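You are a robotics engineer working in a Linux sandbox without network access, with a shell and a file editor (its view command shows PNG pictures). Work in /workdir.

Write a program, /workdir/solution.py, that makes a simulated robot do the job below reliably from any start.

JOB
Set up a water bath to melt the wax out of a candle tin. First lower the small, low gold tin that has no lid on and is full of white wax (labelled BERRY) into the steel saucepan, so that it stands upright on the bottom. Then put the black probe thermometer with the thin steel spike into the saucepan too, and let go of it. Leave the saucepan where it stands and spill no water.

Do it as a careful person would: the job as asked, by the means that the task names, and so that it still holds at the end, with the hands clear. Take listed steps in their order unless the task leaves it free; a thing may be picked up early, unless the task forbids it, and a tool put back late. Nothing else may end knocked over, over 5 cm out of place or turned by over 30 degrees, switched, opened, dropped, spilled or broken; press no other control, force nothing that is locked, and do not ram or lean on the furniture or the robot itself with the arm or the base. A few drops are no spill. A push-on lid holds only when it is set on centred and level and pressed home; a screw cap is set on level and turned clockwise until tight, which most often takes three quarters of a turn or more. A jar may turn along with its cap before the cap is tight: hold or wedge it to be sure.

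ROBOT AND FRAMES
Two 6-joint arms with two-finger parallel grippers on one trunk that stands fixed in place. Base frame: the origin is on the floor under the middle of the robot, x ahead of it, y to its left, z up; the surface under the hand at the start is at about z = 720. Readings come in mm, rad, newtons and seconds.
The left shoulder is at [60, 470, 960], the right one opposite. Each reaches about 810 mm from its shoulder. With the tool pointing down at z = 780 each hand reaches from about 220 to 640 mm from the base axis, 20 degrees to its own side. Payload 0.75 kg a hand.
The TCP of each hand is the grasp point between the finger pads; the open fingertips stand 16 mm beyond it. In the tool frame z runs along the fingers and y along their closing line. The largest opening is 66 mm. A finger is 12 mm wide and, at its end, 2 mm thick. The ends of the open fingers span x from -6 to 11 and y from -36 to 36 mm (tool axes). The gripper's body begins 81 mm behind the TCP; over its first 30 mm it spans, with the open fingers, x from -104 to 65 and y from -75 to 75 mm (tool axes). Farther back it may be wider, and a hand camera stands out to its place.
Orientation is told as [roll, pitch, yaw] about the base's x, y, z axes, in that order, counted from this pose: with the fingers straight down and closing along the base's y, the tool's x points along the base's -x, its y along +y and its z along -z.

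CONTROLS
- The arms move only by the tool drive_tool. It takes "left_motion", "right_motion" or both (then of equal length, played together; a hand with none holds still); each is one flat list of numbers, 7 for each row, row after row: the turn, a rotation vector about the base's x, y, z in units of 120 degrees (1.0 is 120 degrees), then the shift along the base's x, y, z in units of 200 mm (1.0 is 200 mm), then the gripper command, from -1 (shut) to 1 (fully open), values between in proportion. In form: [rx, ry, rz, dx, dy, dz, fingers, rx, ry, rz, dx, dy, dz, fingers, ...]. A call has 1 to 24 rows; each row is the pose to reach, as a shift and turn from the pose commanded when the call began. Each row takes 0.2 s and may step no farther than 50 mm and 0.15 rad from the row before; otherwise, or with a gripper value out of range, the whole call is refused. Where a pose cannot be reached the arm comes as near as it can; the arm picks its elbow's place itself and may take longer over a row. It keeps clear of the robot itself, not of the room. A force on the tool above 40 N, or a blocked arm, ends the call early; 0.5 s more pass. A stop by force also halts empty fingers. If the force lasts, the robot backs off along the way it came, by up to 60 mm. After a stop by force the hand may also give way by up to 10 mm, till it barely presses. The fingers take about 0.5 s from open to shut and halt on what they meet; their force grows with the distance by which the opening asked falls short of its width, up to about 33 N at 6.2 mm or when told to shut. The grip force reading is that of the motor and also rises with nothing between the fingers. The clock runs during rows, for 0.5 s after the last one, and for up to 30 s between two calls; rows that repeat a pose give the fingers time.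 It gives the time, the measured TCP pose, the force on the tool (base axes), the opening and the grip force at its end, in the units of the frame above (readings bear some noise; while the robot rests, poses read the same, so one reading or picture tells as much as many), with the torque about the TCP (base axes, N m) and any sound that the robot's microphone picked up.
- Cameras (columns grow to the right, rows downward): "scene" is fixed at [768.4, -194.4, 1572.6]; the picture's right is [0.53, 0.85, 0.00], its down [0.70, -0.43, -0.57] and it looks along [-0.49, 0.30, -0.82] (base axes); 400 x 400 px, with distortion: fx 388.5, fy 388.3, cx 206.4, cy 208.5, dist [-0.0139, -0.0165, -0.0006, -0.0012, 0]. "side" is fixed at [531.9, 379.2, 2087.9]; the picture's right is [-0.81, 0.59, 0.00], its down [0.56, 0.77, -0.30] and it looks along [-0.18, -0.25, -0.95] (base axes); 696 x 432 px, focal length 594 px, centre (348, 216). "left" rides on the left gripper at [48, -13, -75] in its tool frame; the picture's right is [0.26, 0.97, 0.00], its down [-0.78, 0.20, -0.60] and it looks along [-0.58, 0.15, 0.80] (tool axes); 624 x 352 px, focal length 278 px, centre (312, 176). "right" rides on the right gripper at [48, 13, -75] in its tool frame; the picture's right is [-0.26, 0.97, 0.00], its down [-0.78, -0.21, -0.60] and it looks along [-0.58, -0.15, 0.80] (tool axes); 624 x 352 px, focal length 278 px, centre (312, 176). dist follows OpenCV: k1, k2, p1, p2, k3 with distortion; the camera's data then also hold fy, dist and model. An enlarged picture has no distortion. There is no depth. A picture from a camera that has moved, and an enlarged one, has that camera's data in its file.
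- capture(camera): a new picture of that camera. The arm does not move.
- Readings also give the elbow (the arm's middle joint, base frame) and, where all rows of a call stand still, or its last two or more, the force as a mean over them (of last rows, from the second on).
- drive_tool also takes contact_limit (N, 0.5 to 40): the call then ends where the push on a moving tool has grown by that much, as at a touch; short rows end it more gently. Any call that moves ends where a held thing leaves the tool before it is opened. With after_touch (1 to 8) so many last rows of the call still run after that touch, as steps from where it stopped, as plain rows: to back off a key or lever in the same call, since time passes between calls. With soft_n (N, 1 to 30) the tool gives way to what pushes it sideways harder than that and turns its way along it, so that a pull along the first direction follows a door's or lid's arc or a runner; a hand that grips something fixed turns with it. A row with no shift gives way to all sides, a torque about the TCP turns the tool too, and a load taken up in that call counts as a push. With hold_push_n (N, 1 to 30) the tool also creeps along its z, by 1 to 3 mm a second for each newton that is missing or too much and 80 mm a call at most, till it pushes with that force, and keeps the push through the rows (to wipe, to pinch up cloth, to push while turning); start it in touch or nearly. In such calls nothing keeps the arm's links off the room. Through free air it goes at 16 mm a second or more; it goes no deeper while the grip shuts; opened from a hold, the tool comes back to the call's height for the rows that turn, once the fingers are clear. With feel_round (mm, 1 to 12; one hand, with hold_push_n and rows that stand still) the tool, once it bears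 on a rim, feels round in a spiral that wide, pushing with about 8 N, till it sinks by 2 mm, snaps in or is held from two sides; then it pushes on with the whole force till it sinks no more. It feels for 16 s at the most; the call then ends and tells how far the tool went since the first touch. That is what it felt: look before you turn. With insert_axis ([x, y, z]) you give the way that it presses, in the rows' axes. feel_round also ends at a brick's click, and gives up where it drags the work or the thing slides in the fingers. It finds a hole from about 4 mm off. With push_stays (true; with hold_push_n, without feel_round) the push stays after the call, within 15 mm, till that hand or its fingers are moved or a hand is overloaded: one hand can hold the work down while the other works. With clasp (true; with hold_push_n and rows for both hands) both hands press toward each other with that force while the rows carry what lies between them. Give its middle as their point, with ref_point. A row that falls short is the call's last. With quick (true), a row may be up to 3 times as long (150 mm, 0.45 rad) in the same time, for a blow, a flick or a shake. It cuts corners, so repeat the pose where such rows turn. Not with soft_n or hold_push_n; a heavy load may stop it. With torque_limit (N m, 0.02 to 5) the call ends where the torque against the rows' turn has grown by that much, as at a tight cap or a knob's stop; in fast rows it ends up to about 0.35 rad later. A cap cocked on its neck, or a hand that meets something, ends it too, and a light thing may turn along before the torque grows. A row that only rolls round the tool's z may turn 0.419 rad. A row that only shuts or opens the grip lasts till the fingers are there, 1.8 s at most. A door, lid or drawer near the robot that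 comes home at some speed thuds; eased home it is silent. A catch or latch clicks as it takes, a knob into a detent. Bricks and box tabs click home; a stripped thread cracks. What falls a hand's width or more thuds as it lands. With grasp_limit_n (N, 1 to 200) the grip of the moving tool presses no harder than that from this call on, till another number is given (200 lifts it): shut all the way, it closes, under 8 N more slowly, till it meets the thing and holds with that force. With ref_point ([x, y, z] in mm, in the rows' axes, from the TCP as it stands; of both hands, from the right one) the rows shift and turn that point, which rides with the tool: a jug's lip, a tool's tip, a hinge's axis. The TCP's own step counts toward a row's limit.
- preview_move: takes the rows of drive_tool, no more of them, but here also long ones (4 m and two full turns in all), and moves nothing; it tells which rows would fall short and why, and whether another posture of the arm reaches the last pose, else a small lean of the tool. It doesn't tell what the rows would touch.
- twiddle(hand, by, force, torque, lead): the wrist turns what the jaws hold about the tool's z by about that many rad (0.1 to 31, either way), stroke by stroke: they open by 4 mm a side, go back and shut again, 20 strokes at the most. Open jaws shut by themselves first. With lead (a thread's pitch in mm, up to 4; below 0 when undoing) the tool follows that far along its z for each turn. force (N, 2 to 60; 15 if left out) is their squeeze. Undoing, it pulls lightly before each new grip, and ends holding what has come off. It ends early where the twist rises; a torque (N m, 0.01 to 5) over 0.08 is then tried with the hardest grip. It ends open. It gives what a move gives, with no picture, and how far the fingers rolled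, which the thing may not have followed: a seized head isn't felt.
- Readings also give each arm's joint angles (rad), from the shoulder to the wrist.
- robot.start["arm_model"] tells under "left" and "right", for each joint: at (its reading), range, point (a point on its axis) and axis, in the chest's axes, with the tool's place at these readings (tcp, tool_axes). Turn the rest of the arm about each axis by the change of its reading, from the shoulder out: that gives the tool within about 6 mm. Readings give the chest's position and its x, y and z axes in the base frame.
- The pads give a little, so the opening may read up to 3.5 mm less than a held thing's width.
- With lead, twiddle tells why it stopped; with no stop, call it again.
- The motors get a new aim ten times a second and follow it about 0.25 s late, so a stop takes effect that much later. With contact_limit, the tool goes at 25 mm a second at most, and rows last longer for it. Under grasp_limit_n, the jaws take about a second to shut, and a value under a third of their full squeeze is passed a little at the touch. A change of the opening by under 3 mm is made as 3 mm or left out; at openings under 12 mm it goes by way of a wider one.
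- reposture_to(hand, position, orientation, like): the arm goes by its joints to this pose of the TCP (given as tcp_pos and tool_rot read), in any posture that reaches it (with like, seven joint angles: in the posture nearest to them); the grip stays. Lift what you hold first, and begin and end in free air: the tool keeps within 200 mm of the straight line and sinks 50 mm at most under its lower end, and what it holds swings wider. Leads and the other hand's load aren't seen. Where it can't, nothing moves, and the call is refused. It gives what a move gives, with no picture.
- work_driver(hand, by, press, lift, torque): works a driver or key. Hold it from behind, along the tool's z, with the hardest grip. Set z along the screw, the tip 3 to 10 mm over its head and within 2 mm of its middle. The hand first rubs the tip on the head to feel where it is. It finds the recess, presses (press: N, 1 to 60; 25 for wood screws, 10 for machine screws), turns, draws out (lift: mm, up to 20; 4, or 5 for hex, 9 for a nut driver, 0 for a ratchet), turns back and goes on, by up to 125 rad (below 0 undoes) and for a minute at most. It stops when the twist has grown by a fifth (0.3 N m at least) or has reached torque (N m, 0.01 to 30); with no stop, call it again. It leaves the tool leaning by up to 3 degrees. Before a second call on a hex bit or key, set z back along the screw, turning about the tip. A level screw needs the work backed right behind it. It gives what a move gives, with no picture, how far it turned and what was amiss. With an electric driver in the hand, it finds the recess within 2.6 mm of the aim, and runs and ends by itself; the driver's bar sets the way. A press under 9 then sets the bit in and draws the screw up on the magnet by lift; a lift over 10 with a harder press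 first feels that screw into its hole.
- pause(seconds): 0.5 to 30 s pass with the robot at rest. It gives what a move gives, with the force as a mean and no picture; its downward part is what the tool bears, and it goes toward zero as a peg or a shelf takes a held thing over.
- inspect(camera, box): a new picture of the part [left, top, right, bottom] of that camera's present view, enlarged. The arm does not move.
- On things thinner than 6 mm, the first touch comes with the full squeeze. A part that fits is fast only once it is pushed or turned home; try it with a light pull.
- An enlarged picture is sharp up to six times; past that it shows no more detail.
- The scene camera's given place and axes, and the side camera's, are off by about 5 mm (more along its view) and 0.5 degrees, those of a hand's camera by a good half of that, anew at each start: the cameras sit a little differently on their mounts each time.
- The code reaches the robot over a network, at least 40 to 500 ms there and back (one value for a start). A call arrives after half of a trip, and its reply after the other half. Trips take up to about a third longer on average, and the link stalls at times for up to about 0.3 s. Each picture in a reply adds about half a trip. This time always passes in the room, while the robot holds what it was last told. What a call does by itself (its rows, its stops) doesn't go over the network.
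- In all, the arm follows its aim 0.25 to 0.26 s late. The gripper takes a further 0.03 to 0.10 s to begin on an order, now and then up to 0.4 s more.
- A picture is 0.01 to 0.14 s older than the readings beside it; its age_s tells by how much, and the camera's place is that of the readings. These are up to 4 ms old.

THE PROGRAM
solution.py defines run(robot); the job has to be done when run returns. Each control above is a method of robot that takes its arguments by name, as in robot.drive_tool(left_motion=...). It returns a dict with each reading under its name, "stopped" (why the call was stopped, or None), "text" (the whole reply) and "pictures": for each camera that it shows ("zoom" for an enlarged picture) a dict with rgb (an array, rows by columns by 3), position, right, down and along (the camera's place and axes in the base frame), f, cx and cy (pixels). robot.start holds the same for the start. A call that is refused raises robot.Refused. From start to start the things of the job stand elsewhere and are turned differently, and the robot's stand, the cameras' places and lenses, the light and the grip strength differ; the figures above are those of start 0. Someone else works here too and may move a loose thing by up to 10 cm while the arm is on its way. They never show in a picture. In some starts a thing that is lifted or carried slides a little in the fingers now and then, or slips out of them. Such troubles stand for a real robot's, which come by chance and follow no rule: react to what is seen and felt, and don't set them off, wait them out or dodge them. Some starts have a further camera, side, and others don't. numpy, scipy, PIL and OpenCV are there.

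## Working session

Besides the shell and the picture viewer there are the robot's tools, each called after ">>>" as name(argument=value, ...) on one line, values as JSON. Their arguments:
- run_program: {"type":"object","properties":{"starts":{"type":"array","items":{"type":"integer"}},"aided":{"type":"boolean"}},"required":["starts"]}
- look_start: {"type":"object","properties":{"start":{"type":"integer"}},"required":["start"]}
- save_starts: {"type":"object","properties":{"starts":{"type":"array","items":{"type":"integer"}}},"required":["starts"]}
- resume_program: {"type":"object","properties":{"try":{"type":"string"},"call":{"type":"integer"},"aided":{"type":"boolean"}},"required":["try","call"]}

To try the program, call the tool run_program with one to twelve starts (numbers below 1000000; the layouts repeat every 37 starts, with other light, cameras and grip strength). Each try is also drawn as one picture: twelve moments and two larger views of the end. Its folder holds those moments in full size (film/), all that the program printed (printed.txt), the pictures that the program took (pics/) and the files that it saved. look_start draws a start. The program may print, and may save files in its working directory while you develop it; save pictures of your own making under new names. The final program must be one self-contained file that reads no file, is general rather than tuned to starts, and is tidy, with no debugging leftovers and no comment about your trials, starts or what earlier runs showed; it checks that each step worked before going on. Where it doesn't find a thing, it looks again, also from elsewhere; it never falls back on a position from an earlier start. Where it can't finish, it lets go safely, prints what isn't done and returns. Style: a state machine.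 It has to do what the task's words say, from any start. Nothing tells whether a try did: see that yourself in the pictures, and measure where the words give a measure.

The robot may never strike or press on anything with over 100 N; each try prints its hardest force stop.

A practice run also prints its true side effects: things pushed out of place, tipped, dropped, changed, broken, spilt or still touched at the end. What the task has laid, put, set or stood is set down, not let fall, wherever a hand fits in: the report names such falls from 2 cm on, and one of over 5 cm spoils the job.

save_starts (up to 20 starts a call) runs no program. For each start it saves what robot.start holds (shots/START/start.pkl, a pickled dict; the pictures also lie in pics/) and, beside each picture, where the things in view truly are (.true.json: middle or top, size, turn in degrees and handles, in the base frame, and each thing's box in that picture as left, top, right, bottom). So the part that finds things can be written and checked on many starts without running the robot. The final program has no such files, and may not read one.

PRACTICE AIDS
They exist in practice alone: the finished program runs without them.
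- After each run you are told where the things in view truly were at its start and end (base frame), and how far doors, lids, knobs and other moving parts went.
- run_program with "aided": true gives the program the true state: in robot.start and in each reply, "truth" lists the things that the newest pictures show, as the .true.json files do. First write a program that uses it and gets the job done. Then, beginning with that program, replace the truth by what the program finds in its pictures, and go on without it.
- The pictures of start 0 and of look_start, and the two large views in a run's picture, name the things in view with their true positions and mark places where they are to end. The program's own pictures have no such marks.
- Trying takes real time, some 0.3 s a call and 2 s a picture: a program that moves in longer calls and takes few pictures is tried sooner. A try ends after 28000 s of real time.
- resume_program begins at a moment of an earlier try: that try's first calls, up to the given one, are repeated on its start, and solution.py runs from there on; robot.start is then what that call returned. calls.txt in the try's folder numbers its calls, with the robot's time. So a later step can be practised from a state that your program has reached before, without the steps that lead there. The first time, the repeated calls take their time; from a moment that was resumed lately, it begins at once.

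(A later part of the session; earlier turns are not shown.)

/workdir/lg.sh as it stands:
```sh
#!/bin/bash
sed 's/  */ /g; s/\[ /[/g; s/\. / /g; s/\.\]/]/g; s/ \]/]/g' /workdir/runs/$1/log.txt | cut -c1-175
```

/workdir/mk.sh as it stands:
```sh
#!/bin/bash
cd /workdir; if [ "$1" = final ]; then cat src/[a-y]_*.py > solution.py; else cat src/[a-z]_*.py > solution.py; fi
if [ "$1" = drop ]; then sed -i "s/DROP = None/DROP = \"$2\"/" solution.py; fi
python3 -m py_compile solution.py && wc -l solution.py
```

View /workdir/runs/044_start183/film.png

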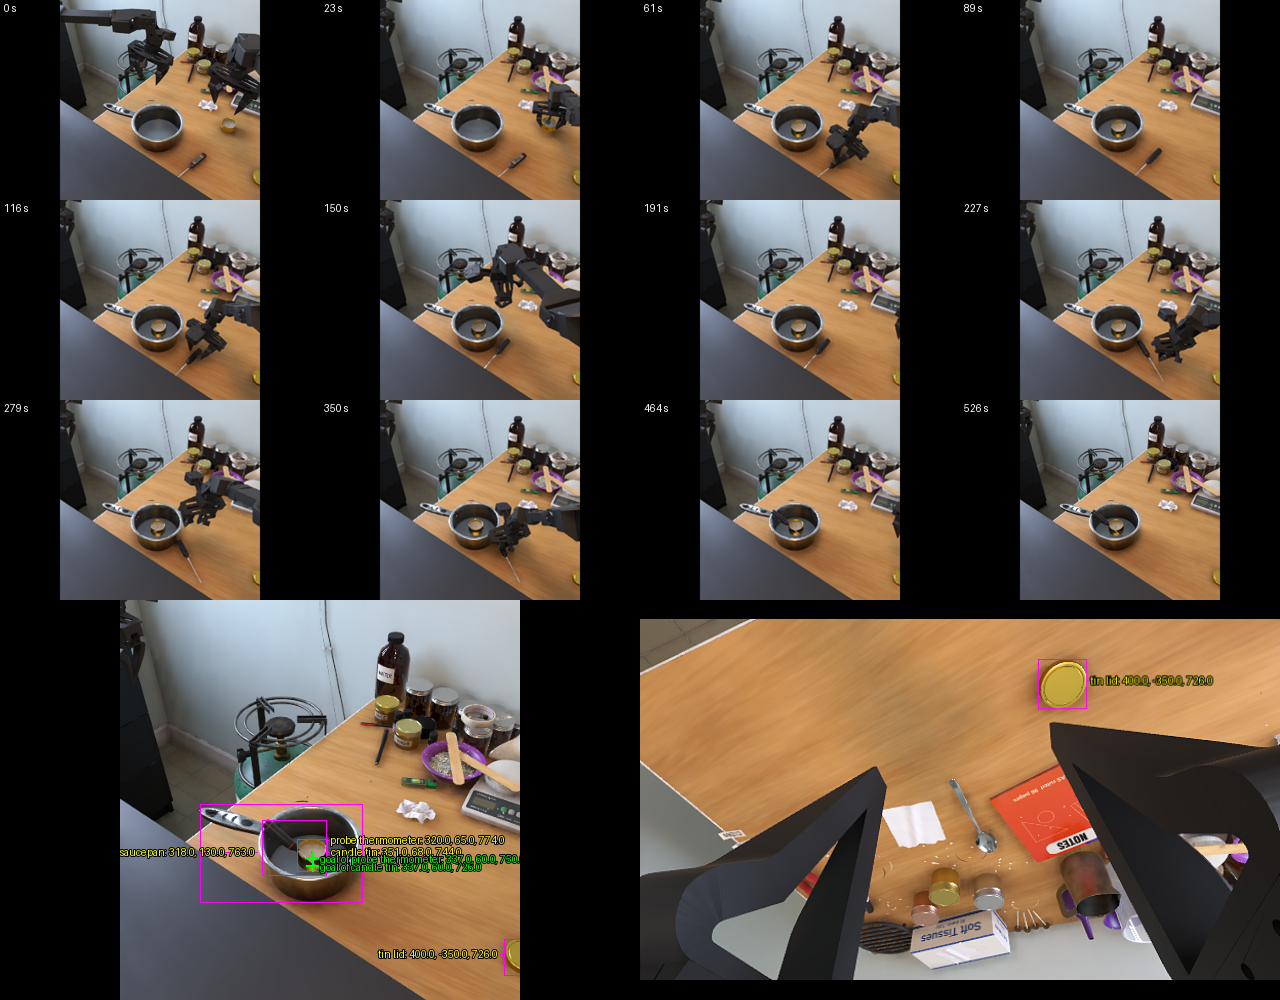

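```bash
cd /workdir && ./lg.sh 044_start183 | cut -c1-190 | tail -n +171 | grep -v " NO sup 0.[0-3]" | head -190
```

```text
 r t318 cmd [-0 -0 -3] [0 0 0] got [0.4 0.2 -2.7] [0.1 -0.2 -0] at [334.9 -61.6 746.8] F [-1 -1 6] op 19.9 
 r t319 cmd [-0 -0 -3] [0 0 0] got [0.1 -0.6 -2.6] [-0 0 0.1] at [335 -62.2 744.2] F [-4 -4 7] op 19.9 
 r t320 cmd [-0 -0 -1.5] [0 0 0] got [-0.2 0.2 -0.6] [0.1 0.1 -0.1] at [334.8 -62 743.6] F [-3 -2 8] op 19.9 
 r t321 cmd [-0 -0 -1.5] [0 0 0] got [0.1 -0.4 -2.8] [-0.1 -0.1 -0] at [334.9 -62.4 740.8] F [-3 -3 8] op 19.9 
== release t321 right thermometer cost 17.1 src [332.5 -63.7 715.6] hold [-1.6 3.3 22.1] [39.5 13.4 171.4] place [332.5 -63.7 715.6] -114 skew [3.6 -0.7 0]
 r t322 cmd [0 0 0] [0 0 0] got [0.9 0.5 0] [0.3 -0.4 0.2] at [335.8 -61.9 740.8] F [1 0 5] op 28.9 
 r t323 cmd [3.9 5.7 15.5] [1.5 -1 0] got [0.9 -0.1 -0.4] [-0.1 0 -0.5] at [336.7 -62 740.4] F [-1 -2 -6] op 28.9 
 r t324 cmd [-5.3 -32.5 62.2] [0 0.1 0.5] got [-3.2 -26.1 60.8] [0.4 -0.1 0.9] at [333.5 -88.1 801.2] F [8 10 -10] op 28.9 
 fit o037 therm ok sup 0.69 seen 0.61 [331.2 -57.4 712.1] d [-0 5 -6.5] n [0 0] yaw -117
 fit o037 therm ok sup 0.70 seen 0.61 [331.3 -57.4 712.1] d [0 5 -6.6] n [0 0] yaw -117
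 fit o037 therm ok sup 0.70 seen 0.61 [331.2 -57.4 712.1] d [-2 -1 -6.5] n [0 0] yaw -117
== plan t324 right thermometer cost 17.1 src [332.5 -63.7 715.6] hold [-1.6 3.3 22.1] [39.5 13.4 171.4] place [332.5 -63.7 715.6] -114 skew [3.6 -0.7 0]
== view_pan t324 right thermometer cost 19.9 src [331.2 -57.4 712.1] hold [1.6 1.8 23.9] [-38.4 -15.1 -173] place [279.7 99 797.6] -60 skew [3.6 -0.7 0]
 r t328 cmd [0 0 83.8] [0 0 0] got [-0.1 -1.8 77] [-0.5 0.5 0] at [333.4 -89.9 878.2] F [0 1 -10] op 66.0 
 r t329 cmd [-35 68.1 34.8] [-18.3 -1.8 -1.6] got [-33.4 67.1 53.3] [-17.1 -2.9 -0.5] at [300 -22.8 931.5] F [-7 -16 -2] op 66.0 
 r t330 cmd [-1.6 1 -18.5] [-1.6 1.4 -0.7] got [-1 0 -16.2] [-1.7 1.1 -0.3] at [299 -22.8 915.3] F [-8 -16 -1] op 66.0 
 fit o038 sauce ok sup 0.87 seen 0.78 [335.2 65 717.1] d [-2.6 10.7 -2.2] n [-0.5 -0.6] yaw 102
 fit o038 candl ok sup 0.80 seen 1.00 [346.6 71.2 719.5] d [1.3 2.4 -2.3] n [-1.2 -1.2] yaw -0
== plan t330 right thermometer cost 19.9 src [331.2 -57.4 712.1] hold [1.6 1.8 23.9] [-38.4 -15.1 -173] place [279.7 99 797.6] -60 skew [3.8 0.1 0]
== approach t330 right thermometer cost 16.5 src [331.2 -57.4 712.1] hold [-0.5 1.8 23.4] [-21.7 -15.5 -176.8] place [288.8 120.9 794.1] -75 skew [3.8 0.1 0]
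 r t332 cmd [27.9 -88.6 -30.3] [8.1 7.1 2] got [25.7 -86.1 -41.1] [6.9 8 1.5] at [324.7 -108.9 874.2] F [10 13 -4] op 50.0 
 r t333 cmd [2.2 -2.5 -39.6] [1.8 -1.2 0.2] got [5.1 1 -23.2] [3.8 -2.4 -0.1] at [329.8 -107.9 851] F [1 2 6] op 50.0 
 r t334 cmd [-2.9 -3.5 -16.4] [-1.9 1.2 -0] got [-2.6 -4 -16.6] [-1.4 1.1 0] at [327.2 -111.9 834.4] F [0 1 6] op 50.0 
 fit o039 therm ok sup 0.73 seen 0.73 [332.2 -59.9 710] d [1 -2.5 -2.1] n [0 0] yaw -117
 fit o039 therm ok sup 0.73 seen 0.73 [332.2 -59.9 710] d [1 -2.5 -2.1] n [0 0] yaw -117
 fit o039 therm ok sup 0.72 seen 0.73 [332.2 -59.9 710] d [-1 -4.5 -2.1] n [0 0] yaw -117
 r t337 cmd [9.8 32.7 -38.8] [-0.5 0.1 0.3] got [7.4 25.8 -42.1] [-1.1 0.7 0.1] at [334.6 -86.1 792.3] F [-8 -9 5] op 50.0 
 r t338 cmd [2.4 7.3 2.1] [0.6 -0.6 0.3] got [3.6 9.3 1.3] [0.4 -0.9 0.4] at [338.2 -76.8 793.6] F [-8 -12 3] op 50.0 
 fit o040 therm ok sup 0.76 seen 0.66 [335.6 -61.3 710.9] d [3.4 -1.4 0.9] n [-1 -2.1] yaw -117
 fit o040 therm ok sup 0.76 seen 0.66 [335.6 -61.3 710.9] d [3.4 -1.4 0.9] n [-1 -2.1] yaw -117
 fit o040 therm ok sup 0.78 seen 0.66 [335.7 -61.2 711] d [-4.5 -7.4 1] n [-1.1 -1.8] yaw -117
 r t342 cmd [0.5 5.5 -28.7] [0.2 0.3 -0.1] got [0.2 4.3 -28.6] [-0.2 0.5 -0.2] at [338.4 -72.5 765] F [-7 -10 5] op 50.0 
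 fit o041 therm ok sup 0.51 seen 0.77 [335.8 -61 713.2] d [0.3 0.6 2.3] n [-0.9 -1.9] yaw -117
 fit o041 therm ok sup 0.83 seen 0.68 [335.7 -61.1 713.1] d [0.3 0.5 2.2] n [-0.8 -1.6] yaw -117
 r t344 cmd [-0.6 8.4 -20.8] [0.4 -0.3 0.3] got [-1.8 7.7 -21.5] [0.3 -0.3 0.3] at [336.6 -64.8 743.5] F [-7 -11 6] op 50.0 
 r t344 cmd [-0 -0 -3] [0 0 0] got [0.2 0.4 -2.9] [0 -0 0.1] at [336.8 -64.4 740.6] F [-6 -9 6] op 50.0 
 r t345 cmd [-0 -0 -3] [0 0 0] got [0.1 0.1 -2.5] [-0 0 -0.1] at [336.9 -64.3 738.1] F [-7 -11 8] op 50.0 
 r t346 cmd [-0 -0 -1.6] [0 0 0] got [0.3 0.4 0] [0.1 0.1 -0.1] at [337.2 -63.9 738.1] F [-8 -11 11] op 50.0 
 r t347 cmd [0 0 2.5] [0 0 0] got [0.2 0.1 0.2] [0 -0 -0] at [337.4 -63.8 738.3] F [-9 -12 8] op 50.0 
 fit o042 therm ok sup 0.77 seen 0.68 [336.2 -62 714.7] d [0.6 -0.6 1.6] n [0 0] yaw -117
 fit o042 therm ok sup 0.77 seen 0.68 [336.2 -62 714.7] d [0.6 -0.6 1.6] n [0 0] yaw -117
 fit o042 therm ok sup 0.77 seen 0.68 [336.2 -62 714.7] d [-5.4 -8.6 1.6] n [0 0] yaw -117
== grasp t347 right thermometer cost 16.5 src [336.2 -62 714.7] hold [-0.5 1.8 23.4] [-21.7 -15.5 -176.8] place [288.8 120.9 794.1] -75 skew [3.8 0.1 0]
 r t350 cmd [0 0 0] [0 0 0] got [0.1 1.8 0] [0.4 -0.1 0.1] at [337.5 -62 738.3] F [-4 -6 6] op 20.1 
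 r t351 cmd [0 0 35] [0 0 0] got [-3.3 -3.9 15.6] [-1.3 1.1 0.3] at [334.2 -65.9 753.9] F [7 10 -10] op 21.1 
 r t352 cmd [3.3 3.9 19.4] [1.3 -1.1 -0.1] got [3.3 3.4 19.1] [0.9 -0.9 -0.6] at [337.5 -62.5 773] F [6 5 -10] op 20.1 
 fit o043 therm ok sup 0.85 seen 0.52 [335.4 -60.9 749.2] d [-0.1 1.5 -0.3] n [-2.4 -4.9] yaw -115
 fit o043 therm ok sup 0.91 seen 0.52 [335.5 -60.6 748.9] d [-0 1.8 2.1] n [-2.5 -5.1] yaw -115
 fit o043 therm ok sup 0.85 seen 0.53 [335.5 -60.7 749.1] d [-0.1 1.7 -0.5] n [-2.7 -5.1] yaw -115
== bring t352 right thermometer cost 16.5 src [336.2 -62 714.7] hold [-1.6 2.6 23.7] [13.6 15.4 177.4] place [288.8 120.9 794.1] -75 skew [3.8 0.1 0]
 r t355 cmd [0 0 112] [0 0 0] got [2.7 3.4 109.4] [-0.1 0.2 0.2] at [340.2 -59.1 882.4] F [0 1 -8] op 20.1 
 r t357 cmd [-51.3 189.7 35] [24 -1.4 40.6] got [-44.8 189.7 50.4] [27.4 -2.7 38.4] at [295.4 130.6 932.8] F [-13 -24 -2] op 20.1 
 fit o044 therm ok sup 0.68 seen 0.53 [291.5 136 911.8] d [1.3 -4.9 -0] n [6.4 -25.6] yaw -76
 fit o044 therm ok sup 0.68 seen 0.53 [291.4 136.1 911.8] d [1.3 -4.8 2.7] n [6.4 -25.6] yaw -76
 fit o044 therm ok sup 0.68 seen 0.53 [290 134.1 913.4] d [-0.1 -6.8 1.5] n [6.3 -25.2] yaw -75
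== put_back t357 right thermometer cost 16.5 src [336.2 -62 714.7] hold [-4.2 2.5 21.5] [21.3 15.5 177.4] place [288.8 120.9 794.1] -75 skew [3.8 0.1 0]
 r t361 cmd [44.9 -190 -27.8] [-26.2 2.2 -41.6] got [38.8 -186.5 -38.8] [-29.2 3.2 -38.7] at [334.2 -55.9 894] F [11 13 -4] op 20.1 
 r t362 cmd [6.1 -3.5 -120.8] [1.2 -0.8 -0.9] got [10.9 -1.6 -94.7] [3.3 -2.3 -1.6] at [345.1 -57.5 799.3] F [1 2 7] op 20.1 
 r t363 cmd [-4.8 -1.9 -26.1] [-2.1 1.5 0.4] got [-7.9 -6.8 -31.1] [-3 1.7 0.5] at [337.2 -64.3 768.2] F [-6 -10 6] op 20.1 
 r t364 cmd [3.1 4.9 -20] [0.8 -0.2 0.1] got [1 3.4 -22.8] [0.4 0.1 -0.2] at [338.2 -60.9 745.4] F [-8 -11 7] op 20.1 
 r t365 cmd [2 2.2 0.6] [0.4 -0.3 0.3] got [1.4 2.9 0.5] [0.6 -0.2 0.7] at [339.6 -58 745.9] F [-6 -8 7] op 19.9 
 r t366 cmd [-0 -0 -3] [0 0 0] got [0.3 0.9 -2.3] [0.2 -0.1 -0.1] at [339.9 -57.1 743.6] F [-6 -7 7] op 19.9 
 r t366 cmd [-0 -0 -2.4] [0 0 0] got [0 -0.1 -2.7] [-0.1 0 -0.1] at [339.9 -57.2 740.9] F [-8 -9 7] op 19.9 
== release t366 right thermometer cost 16.5 src [336.2 -62 714.7] hold [-4.2 2.5 21.5] [21.3 15.5 177.4] place [336.2 -62 714.7] -117 skew [3.8 0.1 0]
 r t368 cmd [0 0 0] [0 0 0] got [0.6 0.3 -0.8] [-0 -0.1 -0] at [340.5 -56.9 740.1] F [-7 -10 6] op 28.9 
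 r t368 cmd [3.9 5.7 15.7] [1.5 -1 0] got [1.1 2 0.4] [0.6 -0.3 -0.1] at [341.6 -54.9 740.5] F [2 4 -4] op 28.9 
 r t370 cmd [2.2 -22.3 66.5] [-0.7 0.4 0.1] got [2.6 -18.9 64.4] [-0.5 0.4 0.7] at [344.2 -73.8 804.9] F [8 12 -8] op 28.9 
 fit o045 therm ok sup 0.75 seen 0.62 [334.7 -55.3 711.2] d [-1.1 4.4 -8.3] n [0 0] yaw -117
 fit o045 therm ok sup 0.75 seen 0.62 [334.7 -55.3 711.1] d [-1.1 4.5 -8.3] n [0 0] yaw -117
 fit o045 therm ok sup 0.76 seen 0.62 [334.7 -55.4 711.3] d [-1.1 2.3 -8.1] n [0 0] yaw -117
== plan t370 right thermometer cost 16.5 src [336.2 -62 714.7] hold [-4.2 2.5 21.5] [21.3 15.5 177.4] place [336.2 -62 714.7] -117 skew [3.8 0.1 0]
== view_pan t370 right thermometer cost 18.7 src [334.7 -55.3 711.2] hold [1.6 1.8 23.9] [-38.4 -15.1 -173] place [275.3 107.4 794.1] -60 skew [3.8 0.1 0]
 r t374 cmd [0 0 80.1] [0 0 0] got [1.8 0.9 76] [-0.5 0.2 -0.4] at [346 -72.9 880.9] F [1 2 -9] op 66.0 
 r t375 cmd [-51.1 59 28.6] [-7 -8 -0.7] got [-49.7 59 49] [-5.9 -8.9 -0.1] at [296.3 -13.9 929.9] F [-7 -15 -3] op 66.0 
 r t376 cmd [-1.4 -0 -20.4] [-1.6 1.1 -0.7] got [-1.9 -0.5 -20.1] [-2.1 0.9 -0.7] at [294.4 -14.4 909.8] F [-5 -12 3] op 66.0 
 fit o046 sauce ok sup 0.85 seen 0.77 [334.2 69.8 715.8] d [0.9 7 -0] n [-0.1 0] yaw 102
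 fit o046 candl ok sup 0.81 seen 1.00 [346.5 77.6 720.8] d [0.6 1.7 -1] n [-0.8 -0.6] yaw -0
== plan t376 right thermometer cost 18.7 src [334.7 -55.3 711.2] hold [1.6 1.8 23.9] [-38.4 -15.1 -173] place [275.3 107.4 794.1] -60 skew [3.9 0.1 0]
== approach t376 right thermometer cost 16.1 src [334.7 -55.3 711.2] hold [-0.5 1.8 23.4] [-21.7 -15.5 -176.8] place [289.3 128.1 794.1] -75 skew [3.9 0.1 0]
 r t378 cmd [36.3 -95 -24.8] [7.8 7.6 2] got [32.9 -92.3 -36.1] [7.4 8.1 1.9] at [327.3 -106.7 873.7] F [10 12 -4] op 50.0 
 r t379 cmd [3.4 -2.7 -40] [1.1 -0.9 -0.2] got [6.8 -2.6 -22.4] [2.8 -1.7 -0.6] at [334.1 -109.3 851.3] F [1 2 6] op 50.0 
 r t380 cmd [-3.4 -0.1 -17.6] [-1.7 0.8 0.3] got [-2 -2.6 -19.2] [-1.8 0.9 0.3] at [332.1 -111.9 832.1] F [-6 -6 4] op 50.0 
 fit o047 therm ok sup 0.67 seen 0.73 [330.9 -52 709.3] d [-3.7 3.4 -1.8] n [0 0] yaw -117
 fit o047 therm ok sup 0.69 seen 0.73 [330.9 -52.1 709.6] d [-3.7 3.3 -1.6] n [0 0] yaw -117
 fit o047 therm ok sup 0.67 seen 0.73 [331 -51.7 708.9] d [-1.7 -4.4 -2.3] n [0 0] yaw -117
 r t384 cmd [3.6 40.6 -37.2] [0.2 -0.2 -0] got [2.5 38.8 -41.5] [-0.5 0.1 -0] at [334.6 -73.1 790.6] F [-8 -10 4] op 50.0 
 fit o048 therm ok sup 0.77 seen 0.68 [335.6 -53.2 711] d [4.7 -1.3 1.6] n [-0.8 -1.7] yaw -117
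 fit o048 therm ok sup 0.82 seen 0.68 [335.7 -53.1 710.9] d [4.7 -1.1 1.6] n [-0.7 -1.4] yaw -117
 fit o048 therm ok sup 0.77 seen 0.68 [335.6 -53.2 711] d [-3.3 -5.3 1.6] n [-1 -1.6] yaw -117
 r t387 cmd [4.2 9.9 -25.6] [0.5 -0.3 0.3] got [3.8 8 -26.3] [0.4 -0.3 0.2] at [338.4 -65.1 764.3] F [-8 -10 6] op 50.0 
 fit o049 therm ok sup 0.51 seen 0.77 [335.8 -53.4 713.6] d [0.3 0.1 2.7] n [-1.2 -2.4] yaw -117
 fit o049 therm ok sup 0.82 seen 0.68 [335.8 -53.5 713.7] d [0.3 0.1 2.8] n [-1.1 -2.3] yaw -116
 r t389 cmd [-0.6 8.5 -19.5] [0.1 0.1 0.4] got [-1 9.3 -19.2] [0 0.2 0.4] at [337.4 -55.8 745.1] F [-8 -10 6] op 50.0 
 r t390 cmd [-0 -0 -3] [0 0 0] got [0.1 0 -2.4] [0 -0 -0] at [337.5 -55.8 742.7] F [-6 -10 6] op 50.0 
 r t391 cmd [-0 -0 -3] [0 0 0] got [0 0.4 -3.3] [-0.1 -0.1 -0] at [337.5 -55.4 739.4] F [-7 -11 7] op 50.0 
 r t392 cmd [-0 -0 -2.2] [0 0 0] got [-0.1 0.1 -1.2] [0.1 -0 -0] at [337.4 -55.3 738.2] F [-8 -12 9] op 50.0 
 r t392 cmd [-0 -0 -1.5] [0 0 0] got [0.3 0.4 0] [0 -0 -0] at [337.7 -54.9 738.2] F [-9 -12 10] op 50.0 
 r t393 cmd [-0 -0 -1.5] [0 0 0] got [0.4 0.3 0] [0.2 0.1 -0.1] at [338.1 -54.6 738.2] F [-11 -14 14] op 49.8 
 r t394 cmd [0 0 3.8] [0 0 0] got [0.4 0.5 0] [0.1 -0.1 -0] at [338.5 -54.1 738.2] F [-6 -8 6] op 49.8 
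 fit o050 therm ok sup 0.78 seen 0.68 [336.7 -54.6 714.9] d [1.1 -0.7 1.2] n [0 0] yaw -117
 fit o050 therm ok sup 0.78 seen 0.68 [336.7 -54.6 714.9] d [1.1 -0.7 1.2] n [0 0] yaw -117
 fit o050 therm ok sup 0.78 seen 0.68 [336.7 -54.6 714.9] d [-4.9 -6.7 1.2] n [0 0] yaw -117
== grasp t394 right thermometer cost 16.1 src [336.7 -54.6 714.9] hold [-0.5 1.8 23.4] [-21.7 -15.5 -176.8] place [289.3 128.1 794.1] -75 skew [3.9 0.1 0]
 r t398 cmd [0 0 0] [0 0 0] got [0.2 0.8 0.1] [0.2 -0.1 0.5] at [338.7 -53.3 738.3] F [-4 -5 5] op 20.2 
 r t399 cmd [0 0 35] [0 0 0] got [-3 -4.2 15.4] [-1.5 0.9 0.2] at [335.7 -57.5 753.7] F [6 8 -10] op 20.2 
 r t400 cmd [3 4.2 19.6] [1.5 -0.9 -0.1] got [2.8 4.2 19] [1.2 -0.7 -0.5] at [338.5 -53.3 772.7] F [7 9 -9] op 20.2 
 fit o051 therm ok sup 0.85 seen 0.52 [335.5 -53.5 748.9] d [-0.5 1 -0.5] n [-0.5 -1.4] yaw -114
 fit o051 therm ok sup 0.83 seen 0.52 [335.6 -53.4 748.8] d [-0.4 1.1 2.2] n [-0.6 -1.4] yaw -114
 fit o051 therm ok sup 0.87 seen 0.52 [335.4 -53.7 749.1] d [-0.6 0.8 -0.3] n [-0.2 -1.3] yaw -114
== bring t400 right thermometer cost 16.1 src [336.7 -54.6 714.9] hold [-2 2.6 23.8] [19.9 15.1 177.2] place [289.3 128.1 794.1] -75 skew [3.9 0.1 0]
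 r t403 cmd [0 0 112.3] [0 0 0] got [1.5 2.5 110.6] [0 0 0.1] at [340 -50.8 883.3] F [1 2 -9] op 20.2 
 r t406 cmd [-50.7 188.9 34.3] [27.9 -1.7 40.1] got [-44.8 191.4 49.3] [31.1 -2.6 37.2] at [295.2 140.6 932.6] F [-13 -23 -2] op 20.2 
 fit o052 therm ok sup 0.75 seen 0.53 [288.6 152.7 910.5] d [-1.3 2.2 -0.9] n [7.6 -29.3] yaw -75
 fit o052 therm ok sup 0.73 seen 0.53 [288.5 153.2 910.4] d [-1.4 2.6 1.8] n [7.6 -29.5] yaw -74
 fit o052 therm ok sup 0.69 seen 0.53 [288.7 151 910.6] d [-1.3 0.4 -0.8] n [7.4 -28] yaw -74
== set_down t406 right thermometer cost 16.1 src [336.7 -54.6 714.9] hold [-0.3 3.4 25.8] [20.3 14.8 175.9] place [289.3 128.1 794.1] -75 skew [3.9 0.1 0]
 r t409 cmd [0.7 -24.1 -106.1] [-1.5 0.1 -0.3] got [-4 -21.8 -98.5] [-0.4 -0.3 0.7] at [291.2 118.8 834.1] F [2 4 6] op 20.2 
 r t410 cmd [5.5 -3.8 -5.9] [-1 0.4 -1] got [4.1 -2.9 -4.3] [-0.6 0.1 -0.8] at [295.3 115.9 829.8] F [2 5 5] op 20.2 
 fit o053 therm ok sup 0.68 seen 0.55 [287.4 127.6 806] d [-1.4 0 -1.4] n [7.3 -28.4] yaw -75
 fit o053 therm ok sup 0.67 seen 0.53 [289.8 120.8 807.5] d [1 -6.8 2.8] n [6.2 -24.5] yaw -73
 fit o053 therm ok sup 0.60 seen 0.53 [289.1 122.9 807.3] d [0.3 -4.7 -0.2] n [6.5 -26.1] yaw -73
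 r t412 cmd [-0 -0 -3] [0 0 0] got [0.6 -0.6 -2.6] [-0.2 -0 -0] at [295.9 115.3 827.2] F [2 4 5] op 20.2 
 r t413 cmd [-0 -0 -3] [0 0 0] got [0.4 -0.4 -4.1] [-0 0.1 -0] at [296.3 114.9 823.1] F [2 2 5] op 20.2 
== release t413 right thermometer cost 16.1 src [336.7 -54.6 714.9] hold [-0.7 4.8 27.2] [20.3 14.8 176.1] place [289.3 128.1 794.1] -75 skew [3.9 0.1 0]
 r t414 cmd [0 0 0] [0 0 0] got [0.3 -1.6 -2.7] [-0.5 0.2 -0.3] at [296.6 113.3 820.4] F [-1 0 4] op 29.2 
 r t415 cmd [1.6 4.1 19.8] [1.7 -0.7 0] got [-0.8 0.1 0.5] [0.1 0.4 -0] at [295.8 113.4 820.9] F [-3 -1 -3] op 29.2 
 r t416 cmd [23.8 -43.4 49.5] [-0.4 -0.3 0] got [25.5 -37.2 42.6] [-0.2 0.2 -0.1] at [321.3 76.2 863.5] F [12 19 -6] op 29.2 
== check_pan t416 right thermometer cost 16.1 src [336.7 -54.6 714.9] hold [-0.7 4.8 27.2] [20.3 14.8 176.1] place [289.3 128.1 794.1] -75 skew [3.9 0.1 0]
 r t417 cmd [0 0 21.5] [0 0 0] got [-0.6 -1.7 18.3] [-0.6 0.6 0.3] at [320.7 74.5 881.8] F [1 2 -7] op 66.0 
 r t419 cmd [20.8 -86.3 30.6] [-29.9 -25.9 -4.2] got [26 -84.8 40.2] [-28.6 -26.8 -1.5] at [346.7 -10.3 922] F [11 17 -3] op 66.0 
 r t420 cmd [-5.2 -1.5 -9.6] [-0.6 0.2 -2.1] got [-5.3 -2.5 -5.9] [-1.2 -0.1 -1.9] at [341.4 -12.8 916.1] F [11 18 0] op 66.0 
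 fit o054 sauce ok sup 0.90 seen 0.74 [333.3 56.1 715.6] d [-0.5 -13.9 -0.1] n [0.3 0.7] yaw 102
 fit o054 candl ok sup 0.89 seen 1.00 [346.8 67.9 720.7] d [0.4 1.8 -1.7] n [0.1 -1] yaw 0
 r t425 cmd [27.9 4.2 1.5] [-4.1 -2.3 26.9] got [24.9 4.4 17.2] [-0.8 -3.9 26.5] at [366.3 -8.4 933.3] F [-11 -17 -3] op 66.0 
 r t426 cmd [3 -0.2 -15.7] [-1.8 -0.2 0.3] got [3.1 -0.9 -14.2] [-1.5 0.1 0.5] at [369.4 -9.3 919.1] F [-11 -17 -2] op 66.0 
 fit o055 sauce ok sup 0.91 seen 0.79 [335.1 56 716] d [0.7 -2.6 -0.5] n [0 0.1] yaw 102
 r t433 cmd [-106.5 27.8 -6] [15.4 12.4 -112.8] got [-104.8 26.9 -25.5] [5.5 14.6 -113] at [264.6 17.6 893.6] F [5 10 -5] op 66.0 
 r t434 cmd [-1.7 0.9 19.5] [3.7 -0.7 -0.1] got [-1.6 2 19.5] [3.5 -0.6 -0.2] at [263 19.6 913.1] F [7 21 -1] op 66.0 
 fit o056 sauce ok sup 0.88 seen 0.79 [335 66.6 719.2] d [-0.1 10.2 3.1] n [0.4 -0.3] yaw 102
 fit o056 therm NO sup 0.50 seen 0.59 [302.6 120.1 797.8] d [11.7 -2.2 -5.2] n [7.4 -28.6] yaw -73
== search t434 right thermometer cost 16.1 src [336.7 -54.6 714.9] hold [-0.7 4.8 27.2] [20.3 14.8 176.1] place [289.3 128.1 794.1] -75 skew [3.6 -0.6 0]
 r t440 cmd [37.1 -489.6 116.9] [-8.8 9 -18.3] got [34.4 -485.2 133.3] [-4.9 6.5 -17.9] at [297.4 -465.6 1046.4] F [3 0 -7] op 66.0 
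== survey t440 right thermometer cost 16.1 src [336.7 -54.6 714.9] hold [-0.7 4.8 27.2] [20.3 14.8 176.1] place [289.3 128.1 794.1] -75 skew [3.6 -0.6 0]
 fit o064 therm NO sup 0.41 seen 1.00 [809.9 183.6 720] d [15.9 5.6 0] n [0 0] yaw -158
 fit o066 therm NO sup 0.42 seen 1.00 [810 183.6 720] d [16 5.6 0] n [0 0] yaw -158
== search t440 right thermometer cost 16.1 src [336.7 -54.6 714.9] hold [-0.7 4.8 27.2] [20.3 14.8 176.1] place [289.3 128.1 794.1] -75 skew [3.6 -0.6 0]
 r t458 cmd [-46.9 136 -161.4] [-2.3 -2 0] got [-45.2 129.7 -153.2] [-2.7 -1.7 -0.2] at [252.2 -335.9 893.2] F [1 -1 7] op 66.0 
 r t458 cmd [-1.7 6.3 -8.2] [0 1.7 0.1] got [-4 3.9 -10.4] [-0.4 1.9 0.1] at [248.2 -332 882.8] F [-5 -6 3] op 66.0 
 r t464 cmd [182.3 2.5 2.2] [0.1 0.9 -0] got [182.2 9.7 2] [0.2 0.2 0.1] at [430.4 -322.3 884.8] F [-12 -5 0] op 66.0 
 r t464 cmd [0.1 -7.2 0.2] [0.2 -0.2 -0.1] got [2.4 -6.8 -2] [0.1 0.2 0] at [432.8 -329.1 882.8] F [6 4 4] op 66.0 
 r t470 cmd [-2.3 219.4 2.2] [0.7 -1.8 0.1] got [-2.3 216.4 0.9] [0.2 -0.4 -0.2] at [430.5 -112.7 883.7] F [-14 -14 -1] op 66.0 
 r t474 cmd [-180 3.3 1.3] [0.7 -0.9 0] got [-177 0.1 -8.9] [-1.6 0.2 0.1] at [253.5 -112.6 874.8] F [8 14 -4] op 66.0 
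 r t475 cmd [-3 3.2 10.2] [1.6 -0.3 -0] got [-4 2.9 10.2] [1.5 -0.5 -0] at [249.5 -109.7 885] F [7 15 -3] op 66.0 
 fit o072 therm NO sup 0.80 seen 0.04 [402.4 153.5 720.9] d [2.4 3.5 0.9] n [-0.1 -0] yaw 19
 r t481 cmd [50.6 -360.3 145] [-1.3 3.7 0.2] got [49.7 -352.6 153.3] [2.1 0.7 0.1] at [299.2 -462.3 1038.3] F [-2 1 -8] op 66.0 
 l t483 cmd [-49.5 -132.6 -145] [0.6 2.1 -0] got [-45.4 -130.2 -139.1] [0.6 -1.7 0.2] at [254.6 332.6 890.9] F [2 0 6] op 66.0 
 l t484 cmd [-4.1 -2.4 -5.9] [0.2 1.2 -0.3] got [-3.7 -1.8 -6.5] [0.3 1.4 -0.2] at [250.9 330.8 884.4] F [1 0 6] op 66.0 
 l t488 cmd [179.6 -0.6 0.6] [-0.2 -1.4 0.1] got [171.9 -1.2 -4.3] [-0 0.7 -0.3] at [422.8 329.6 880.1] F [-13 4 0] op 66.0 
 l t489 cmd [7.7 0.6 4.9] [-0.1 -0.9 0.4] got [8 0.4 4.4] [-0 -0.8 0.2] at [430.8 330 884.5] F [-14 4 0] op 66.0 
 l t494 cmd [-0.3 -219.6 0.5] [0.2 1.7 -0.1] got [1.8 -216 -1.3] [0 -0.5 0.1] at [432.6 114 883.2] F [-15 15 -2] op 66.0 
 l t499 cmd [-182.1 -3.8 1.8] [0.6 1.6 -0.1] got [-176.9 -7.2 -6.7] [1.3 0.8 0.1] at [255.7 106.8 876.5] F [9 -16 -1] op 66.0 
 l t499 cmd [-5.2 3.4 8.5] [-1.4 -0.4 -0] got [-6.6 3.9 9.2] [-1.3 -0.3 0.2] at [249.1 110.7 885.7] F [9 -14 -2] op 66.0 
== recover t499 right thermometer cost 16.1 src [336.7 -54.6 714.9] hold [-0.7 4.8 27.2] [20.3 14.8 176.1] place [289.3 128.1 794.1] -75 skew [3.6 -0.6 0]
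 l t505 cmd [51 359.3 144.3] [-0.7 -4.7 -0] got [47.3 359 150.6] [-2.2 0.5 -0.3] at [296.4 469.7 1036.3] F [1 -1 -9] op 66.0 
 r t509 cmd [-37.1 494.7 -125.3] [7.6 -9 15.4] got [-37.9 487.6 -127.2] [6 -6.4 15.1] at [262.4 24.1 915.1] F [-6 -18 -1] op 66.0 
 r t510 cmd [0.8 7.1 1.9] [0.3 0.4 -0.2] got [1.6 8.9 0.5] [0.1 -0.1 0.1] at [264 33 915.6] F [-7 -18 -2] op 66.0 
 fit o077 sauce ok sup 0.88 seen 0.81 [337.8 65 719.8] d [1.5 -0.6 0.3] n [-0.1 0.3] yaw 102
 r t515 cmd [44.1 -47.4 -1.9] [-8.2 -6 56.4] got [40.7 -47.4 -20.7] [-5.8 -5.9 56.3] at [304.7 -14.4 894.9] F [10 20 -2] op 66.0 
 r t516 cmd [3.4 -0 18.8] [1.9 -1.8 0.5] got [3.2 1.8 19.3] [2.2 -1.4 0.6] at [307.9 -12.6 914.2] F [10 19 0] op 66.0 
 fit o078 sauce ok sup 0.82 seen 0.81 [335.3 62.5 716.3] d [-2.3 -3.5 -3.5] n [-0.6 -0.7] yaw 102
 fit o078 therm ok sup 0.50 seen 1.00 [304.2 120.5 783.3] d [2.3 5.1 -5.5] n [6.6 -24.4] yaw -78
== plan t516 right thermometer cost 16.1 src [336.7 -54.6 714.9] hold [-0.7 4.8 27.2] [20.3 14.8 176.1] place [289.3 128.1 794.1] -75 skew [4 0.1 0]
== check_pan t516 right thermometer cost 16.1 src [336.7 -54.6 714.9] hold [-0.7 4.8 27.2] [20.3 14.8 176.1] place [289.3 128.1 794.1] -75 skew [4 0.1 0]
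 r t519 cmd [-4 -7.9 -5.2] [0.5 -1.2 0] got [-1.7 -9.3 -3.8] [0.3 -1 -0.1] at [306.2 -21.9 910.4] F [9 18 -2] op 66.0 
 fit o079 sauce ok sup 0.86 seen 0.79 [332.4 60 715.2] d [-0.6 -0 0.1] n [-0 0.1] yaw 102
 fit o079 candl ok sup 0.72 seen 1.00 [344.6 68.3 720.5] d [1.8 0.6 -0.8] n [-0.8 -0.7] yaw -0
 fit o079 therm ok sup 0.45 seen 1.00 [303.5 121.6 783.1] d [0.1 0.9 -0.3] n [6.5 -24.1] yaw -78
 fit o079 therm ok sup 0.55 seen 1.00 [303.6 121.1 783.5] d [1.5 5.5 -5.4] n [5.5 -24.6] yaw -78
== finish t519 right [] cost 16.1 src [336.7 -54.6 714.9] hold [-0.7 4.8 27.2] [20.3 14.8 176.1] place [289.3 128.1 794.1] -75 skew [4 0 0]
 r t526 cmd [-6.1 -448.1 119.6] [-4.3 8.6 -72.8] got [-5.8 -440.7 132.3] [-4.7 8.1 -71.9] at [300.4 -462.6 1042.7] F [4 0 -8] op 66.0 
```

```bash
cd /workdir && rm -rf src_v12 && cp -r src src_v12 && ./mk.sh final && python3 - <<'E'
import ast,re,collections
s=open('solution.py').read().rstrip()+'\n'
open('solution.py','w').write(s)
print('lines',s.count('\n'),'long',[i+1 for i,l in enumerate(s.split('\n')) if len(l)>120])
t=ast.parse(s)
defs=set()
for n in ast.walk(t):
    if isinstance(n,(ast.FunctionDef,ast.ClassDef)): defs.add(n.name)
    if isinstance(n,ast.Name) and isinstance(n.ctx,ast.Store): defs.add(n.id)
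    if isinstance(n,ast.Attribute) and isinstance(n.ctx,ast.Store): defs.add(n.attr)
    if isinstance(n,ast.alias): defs.add(n.asname or n.name)
used=collections.Counter()
for n in ast.walk(t):
    if isinstance(n,ast.Name) and isinstance(n.ctx,ast.Load): used[n.id]+=1
    if isinstance(n,ast.Attribute) and isinstance(n.ctx,ast.Load): used[n.attr]+=1
print('unused',[d for d in defs if not used[d]])
print('io',re.findall(r'open\(|pickle|imwrite|truth|DROP|\.save\(',s))
print('prints',[l.strip() for l in s.split('\n') if 'print(' in l])
E
cp solution.py final_v6.py; grep -n -i -E "#.*(start|trial|run |earlier|tried)" solution.py; tail -5 solution.py; diff final_v5.py final_v6.py
```

```text
1642 solution.py
lines 1640 long []
unused ['_', '__getitem__', '__init__', '__matmul__']
io []
prints ['print("A call was refused:", refusal)', 'print("Not done: not seen to be in the saucepan:", ", ".join(thing.name for thing in self.to_do))', 'print("Done: the tin stands in the saucepan and the thermometer leans in it.")', 'print(f"The {self.thing.name} is not in the fingers; looking for it again.")']
265:    stray: np.ndarray            # how far it is shifted and turned from its start, in units of the spread
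        return self.plan


def run(robot):
    Job(robot).run()
851a852,853
> CLEAR_OF_PAN = 175.0             # from its axis: there the hand fits around the thermometer, however it lies
> RAKE_GAP, RAKE_STROKE = 20.0, 105.0
918a921,928
> def rakes(side):
>     """Poses of the shut hand, its tips on one side (1 or -1) of the thermometer's spike, leaning over it."""
>     along, lean, slant, yaw = combinations((100, 120, 140), (20 * DEG, 30 * DEG), (-0.5, 0, 0.5), HEADINGS[::2])
>     axes = turn(side * lean[:, None] * (yawed(slant) @ AHEAD)) @ yawed(yaw) @ TOOL_DOWN
>     tips = np.outer(along - PROBE_GRIP, AHEAD) + [0, side * RAKE_GAP, 4]
>     return Pose(tips - axes @ [PAD, 0, FINGERTIP], axes), (along - 100) / 30 + (lean / DEG / 30) ** 2
> 
> 
952c962
<         return np.linalg.norm((point - self.where[Pan].at)[:2])
---
>         return np.linalg.norm((point - self.where[Pan].at)[..., :2], axis=-1)
984c994
<         wall = np.abs(np.linalg.norm(flat - pan.at[:2], axis=-1) - (PAN_OUTER + PAN_INNER) / 2)
---
>         wall = np.abs(self.from_pan(points) - (PAN_OUTER + PAN_INNER) / 2)
995a1006,1010
>     def straddles_pan(self, points):
>         """For each set of points, whether the pan's wall runs between them."""
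>         low, inside = points[..., 2] < self.where[Pan].at[2] + PAN_RIM, self.from_pan(points) < PAN_LIP
>         return (low & inside).any(-1) & (low & ~inside).any(-1)
> 
1000,1001c1015,1017
<         gap = self.clearance(tools[open_].points(hand_points(opening)), thing, STAND_UNDERSIDE).min(-1)
<         cost[open_] += 4 * beyond(-gap, -20, -2)
---
>         points = tools[open_].points(hand_points(opening))
>         gap = self.clearance(points, thing, STAND_UNDERSIDE).min(-1)
>         cost[open_] += 4 * beyond(-gap, -20, -2) + NEVER * self.straddles_pan(points)
1114c1130,1148
<         return min((option for option in options if option.cost < NEVER / 10), key=lambda o: o.cost, default=None)
---
>         return cheapest(options)
> 
>     def plan_rake(self, arms):
>         """For a thermometer that lies too near the pan to be taken: a stroke that draws its spike outward."""
>         seen = self.where[Probe]
>         if Probe.is_aloft(seen) or self.from_pan(seen.at) > CLEAR_OF_PAN:
>             return None
>         side = np.copysign(1, seen.local(self.where[Pan].at)[1])
>         (ways, way_costs), swept = rakes(side), seen.shifted(-side * RAKE_STROKE * seen.axes[:, 1])
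>         way_costs += beyond(-self.room_at((swept @ ways).at), -25, -4)
>         options = []
>         for arm in arms:
>             total = way_costs + sum(self.hand_cost(arm, pose @ ways, Probe, 0.0) for pose in (seen, swept))
>             options.append(Carry(total.min(), arm, seen, ways[total.argmin()], swept, False))
>         return cheapest(options)
> 
> 
> def cheapest(carries):
>     return min((carry for carry in carries if carry.cost < NEVER / 10), key=lambda carry: carry.cost, default=None)
1140c1174
< MOST_STEPS, MOST_STOPS, MOST_SWEEPS, MOST_DOUBTS = 180, 8, 3, 4
---
> MOST_STEPS, MOST_STOPS, MOST_SWEEPS, MOST_DOUBTS, MOST_STROKES = 180, 8, 3, 4, 5
1157a1192
>         self.strokes = 0                 # tries at raking the thermometer away from the pan
1409a1445,1446
>         if carry is None and self.thing is Probe and self.strokes < MOST_STROKES:
>             return self.rake
1421a1459,1481
> 
>     def rake(self):
>         """No hand fits around the thermometer. If the pan is in the way, draw it out with the fingertips."""
>         self.strokes += 1
>         stroke = self.world.plan_rake(self.arms)
>         if stroke:
>             arm = stroke.arm
>             view = self.look_down(arm, stroke.source.at, 140, hidden=self.world.handle_solids())
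>             pan, seen = (view and self.find_with_hand(arm, view, thing, self.where[thing]) for thing in (Pan, Probe))
>             if pan and seen:
>                 self.world.shift_pan(pan)
>                 self.where[Probe] = seen.shifted((pan.at[2] - seen.at[2]) * UP)      # both are on the table
>             stroke = pan and seen and self.world.plan_rake([arm])
>         if stroke:
>             start, arm.asked_opening = stroke.source @ stroke.hold, 0.0
>             above, near = (start.shifted(-height * start.axes[:, 2]) for height in (65, 8))
>             if arm.travel(above, CROSSING_HEIGHT, 5) and arm.descend(near, 3):
>                 arm.sink(arm.tool.at[2] - start.at[2] + 10)
>                 arm.glide(arm.tool.shifted(stroke.place.at - stroke.source.at), 12)
>             arm.back_off(70)
>             arm.fingers(FULL_OPENING)
>         self.forget([Probe])
>         return self.search
```

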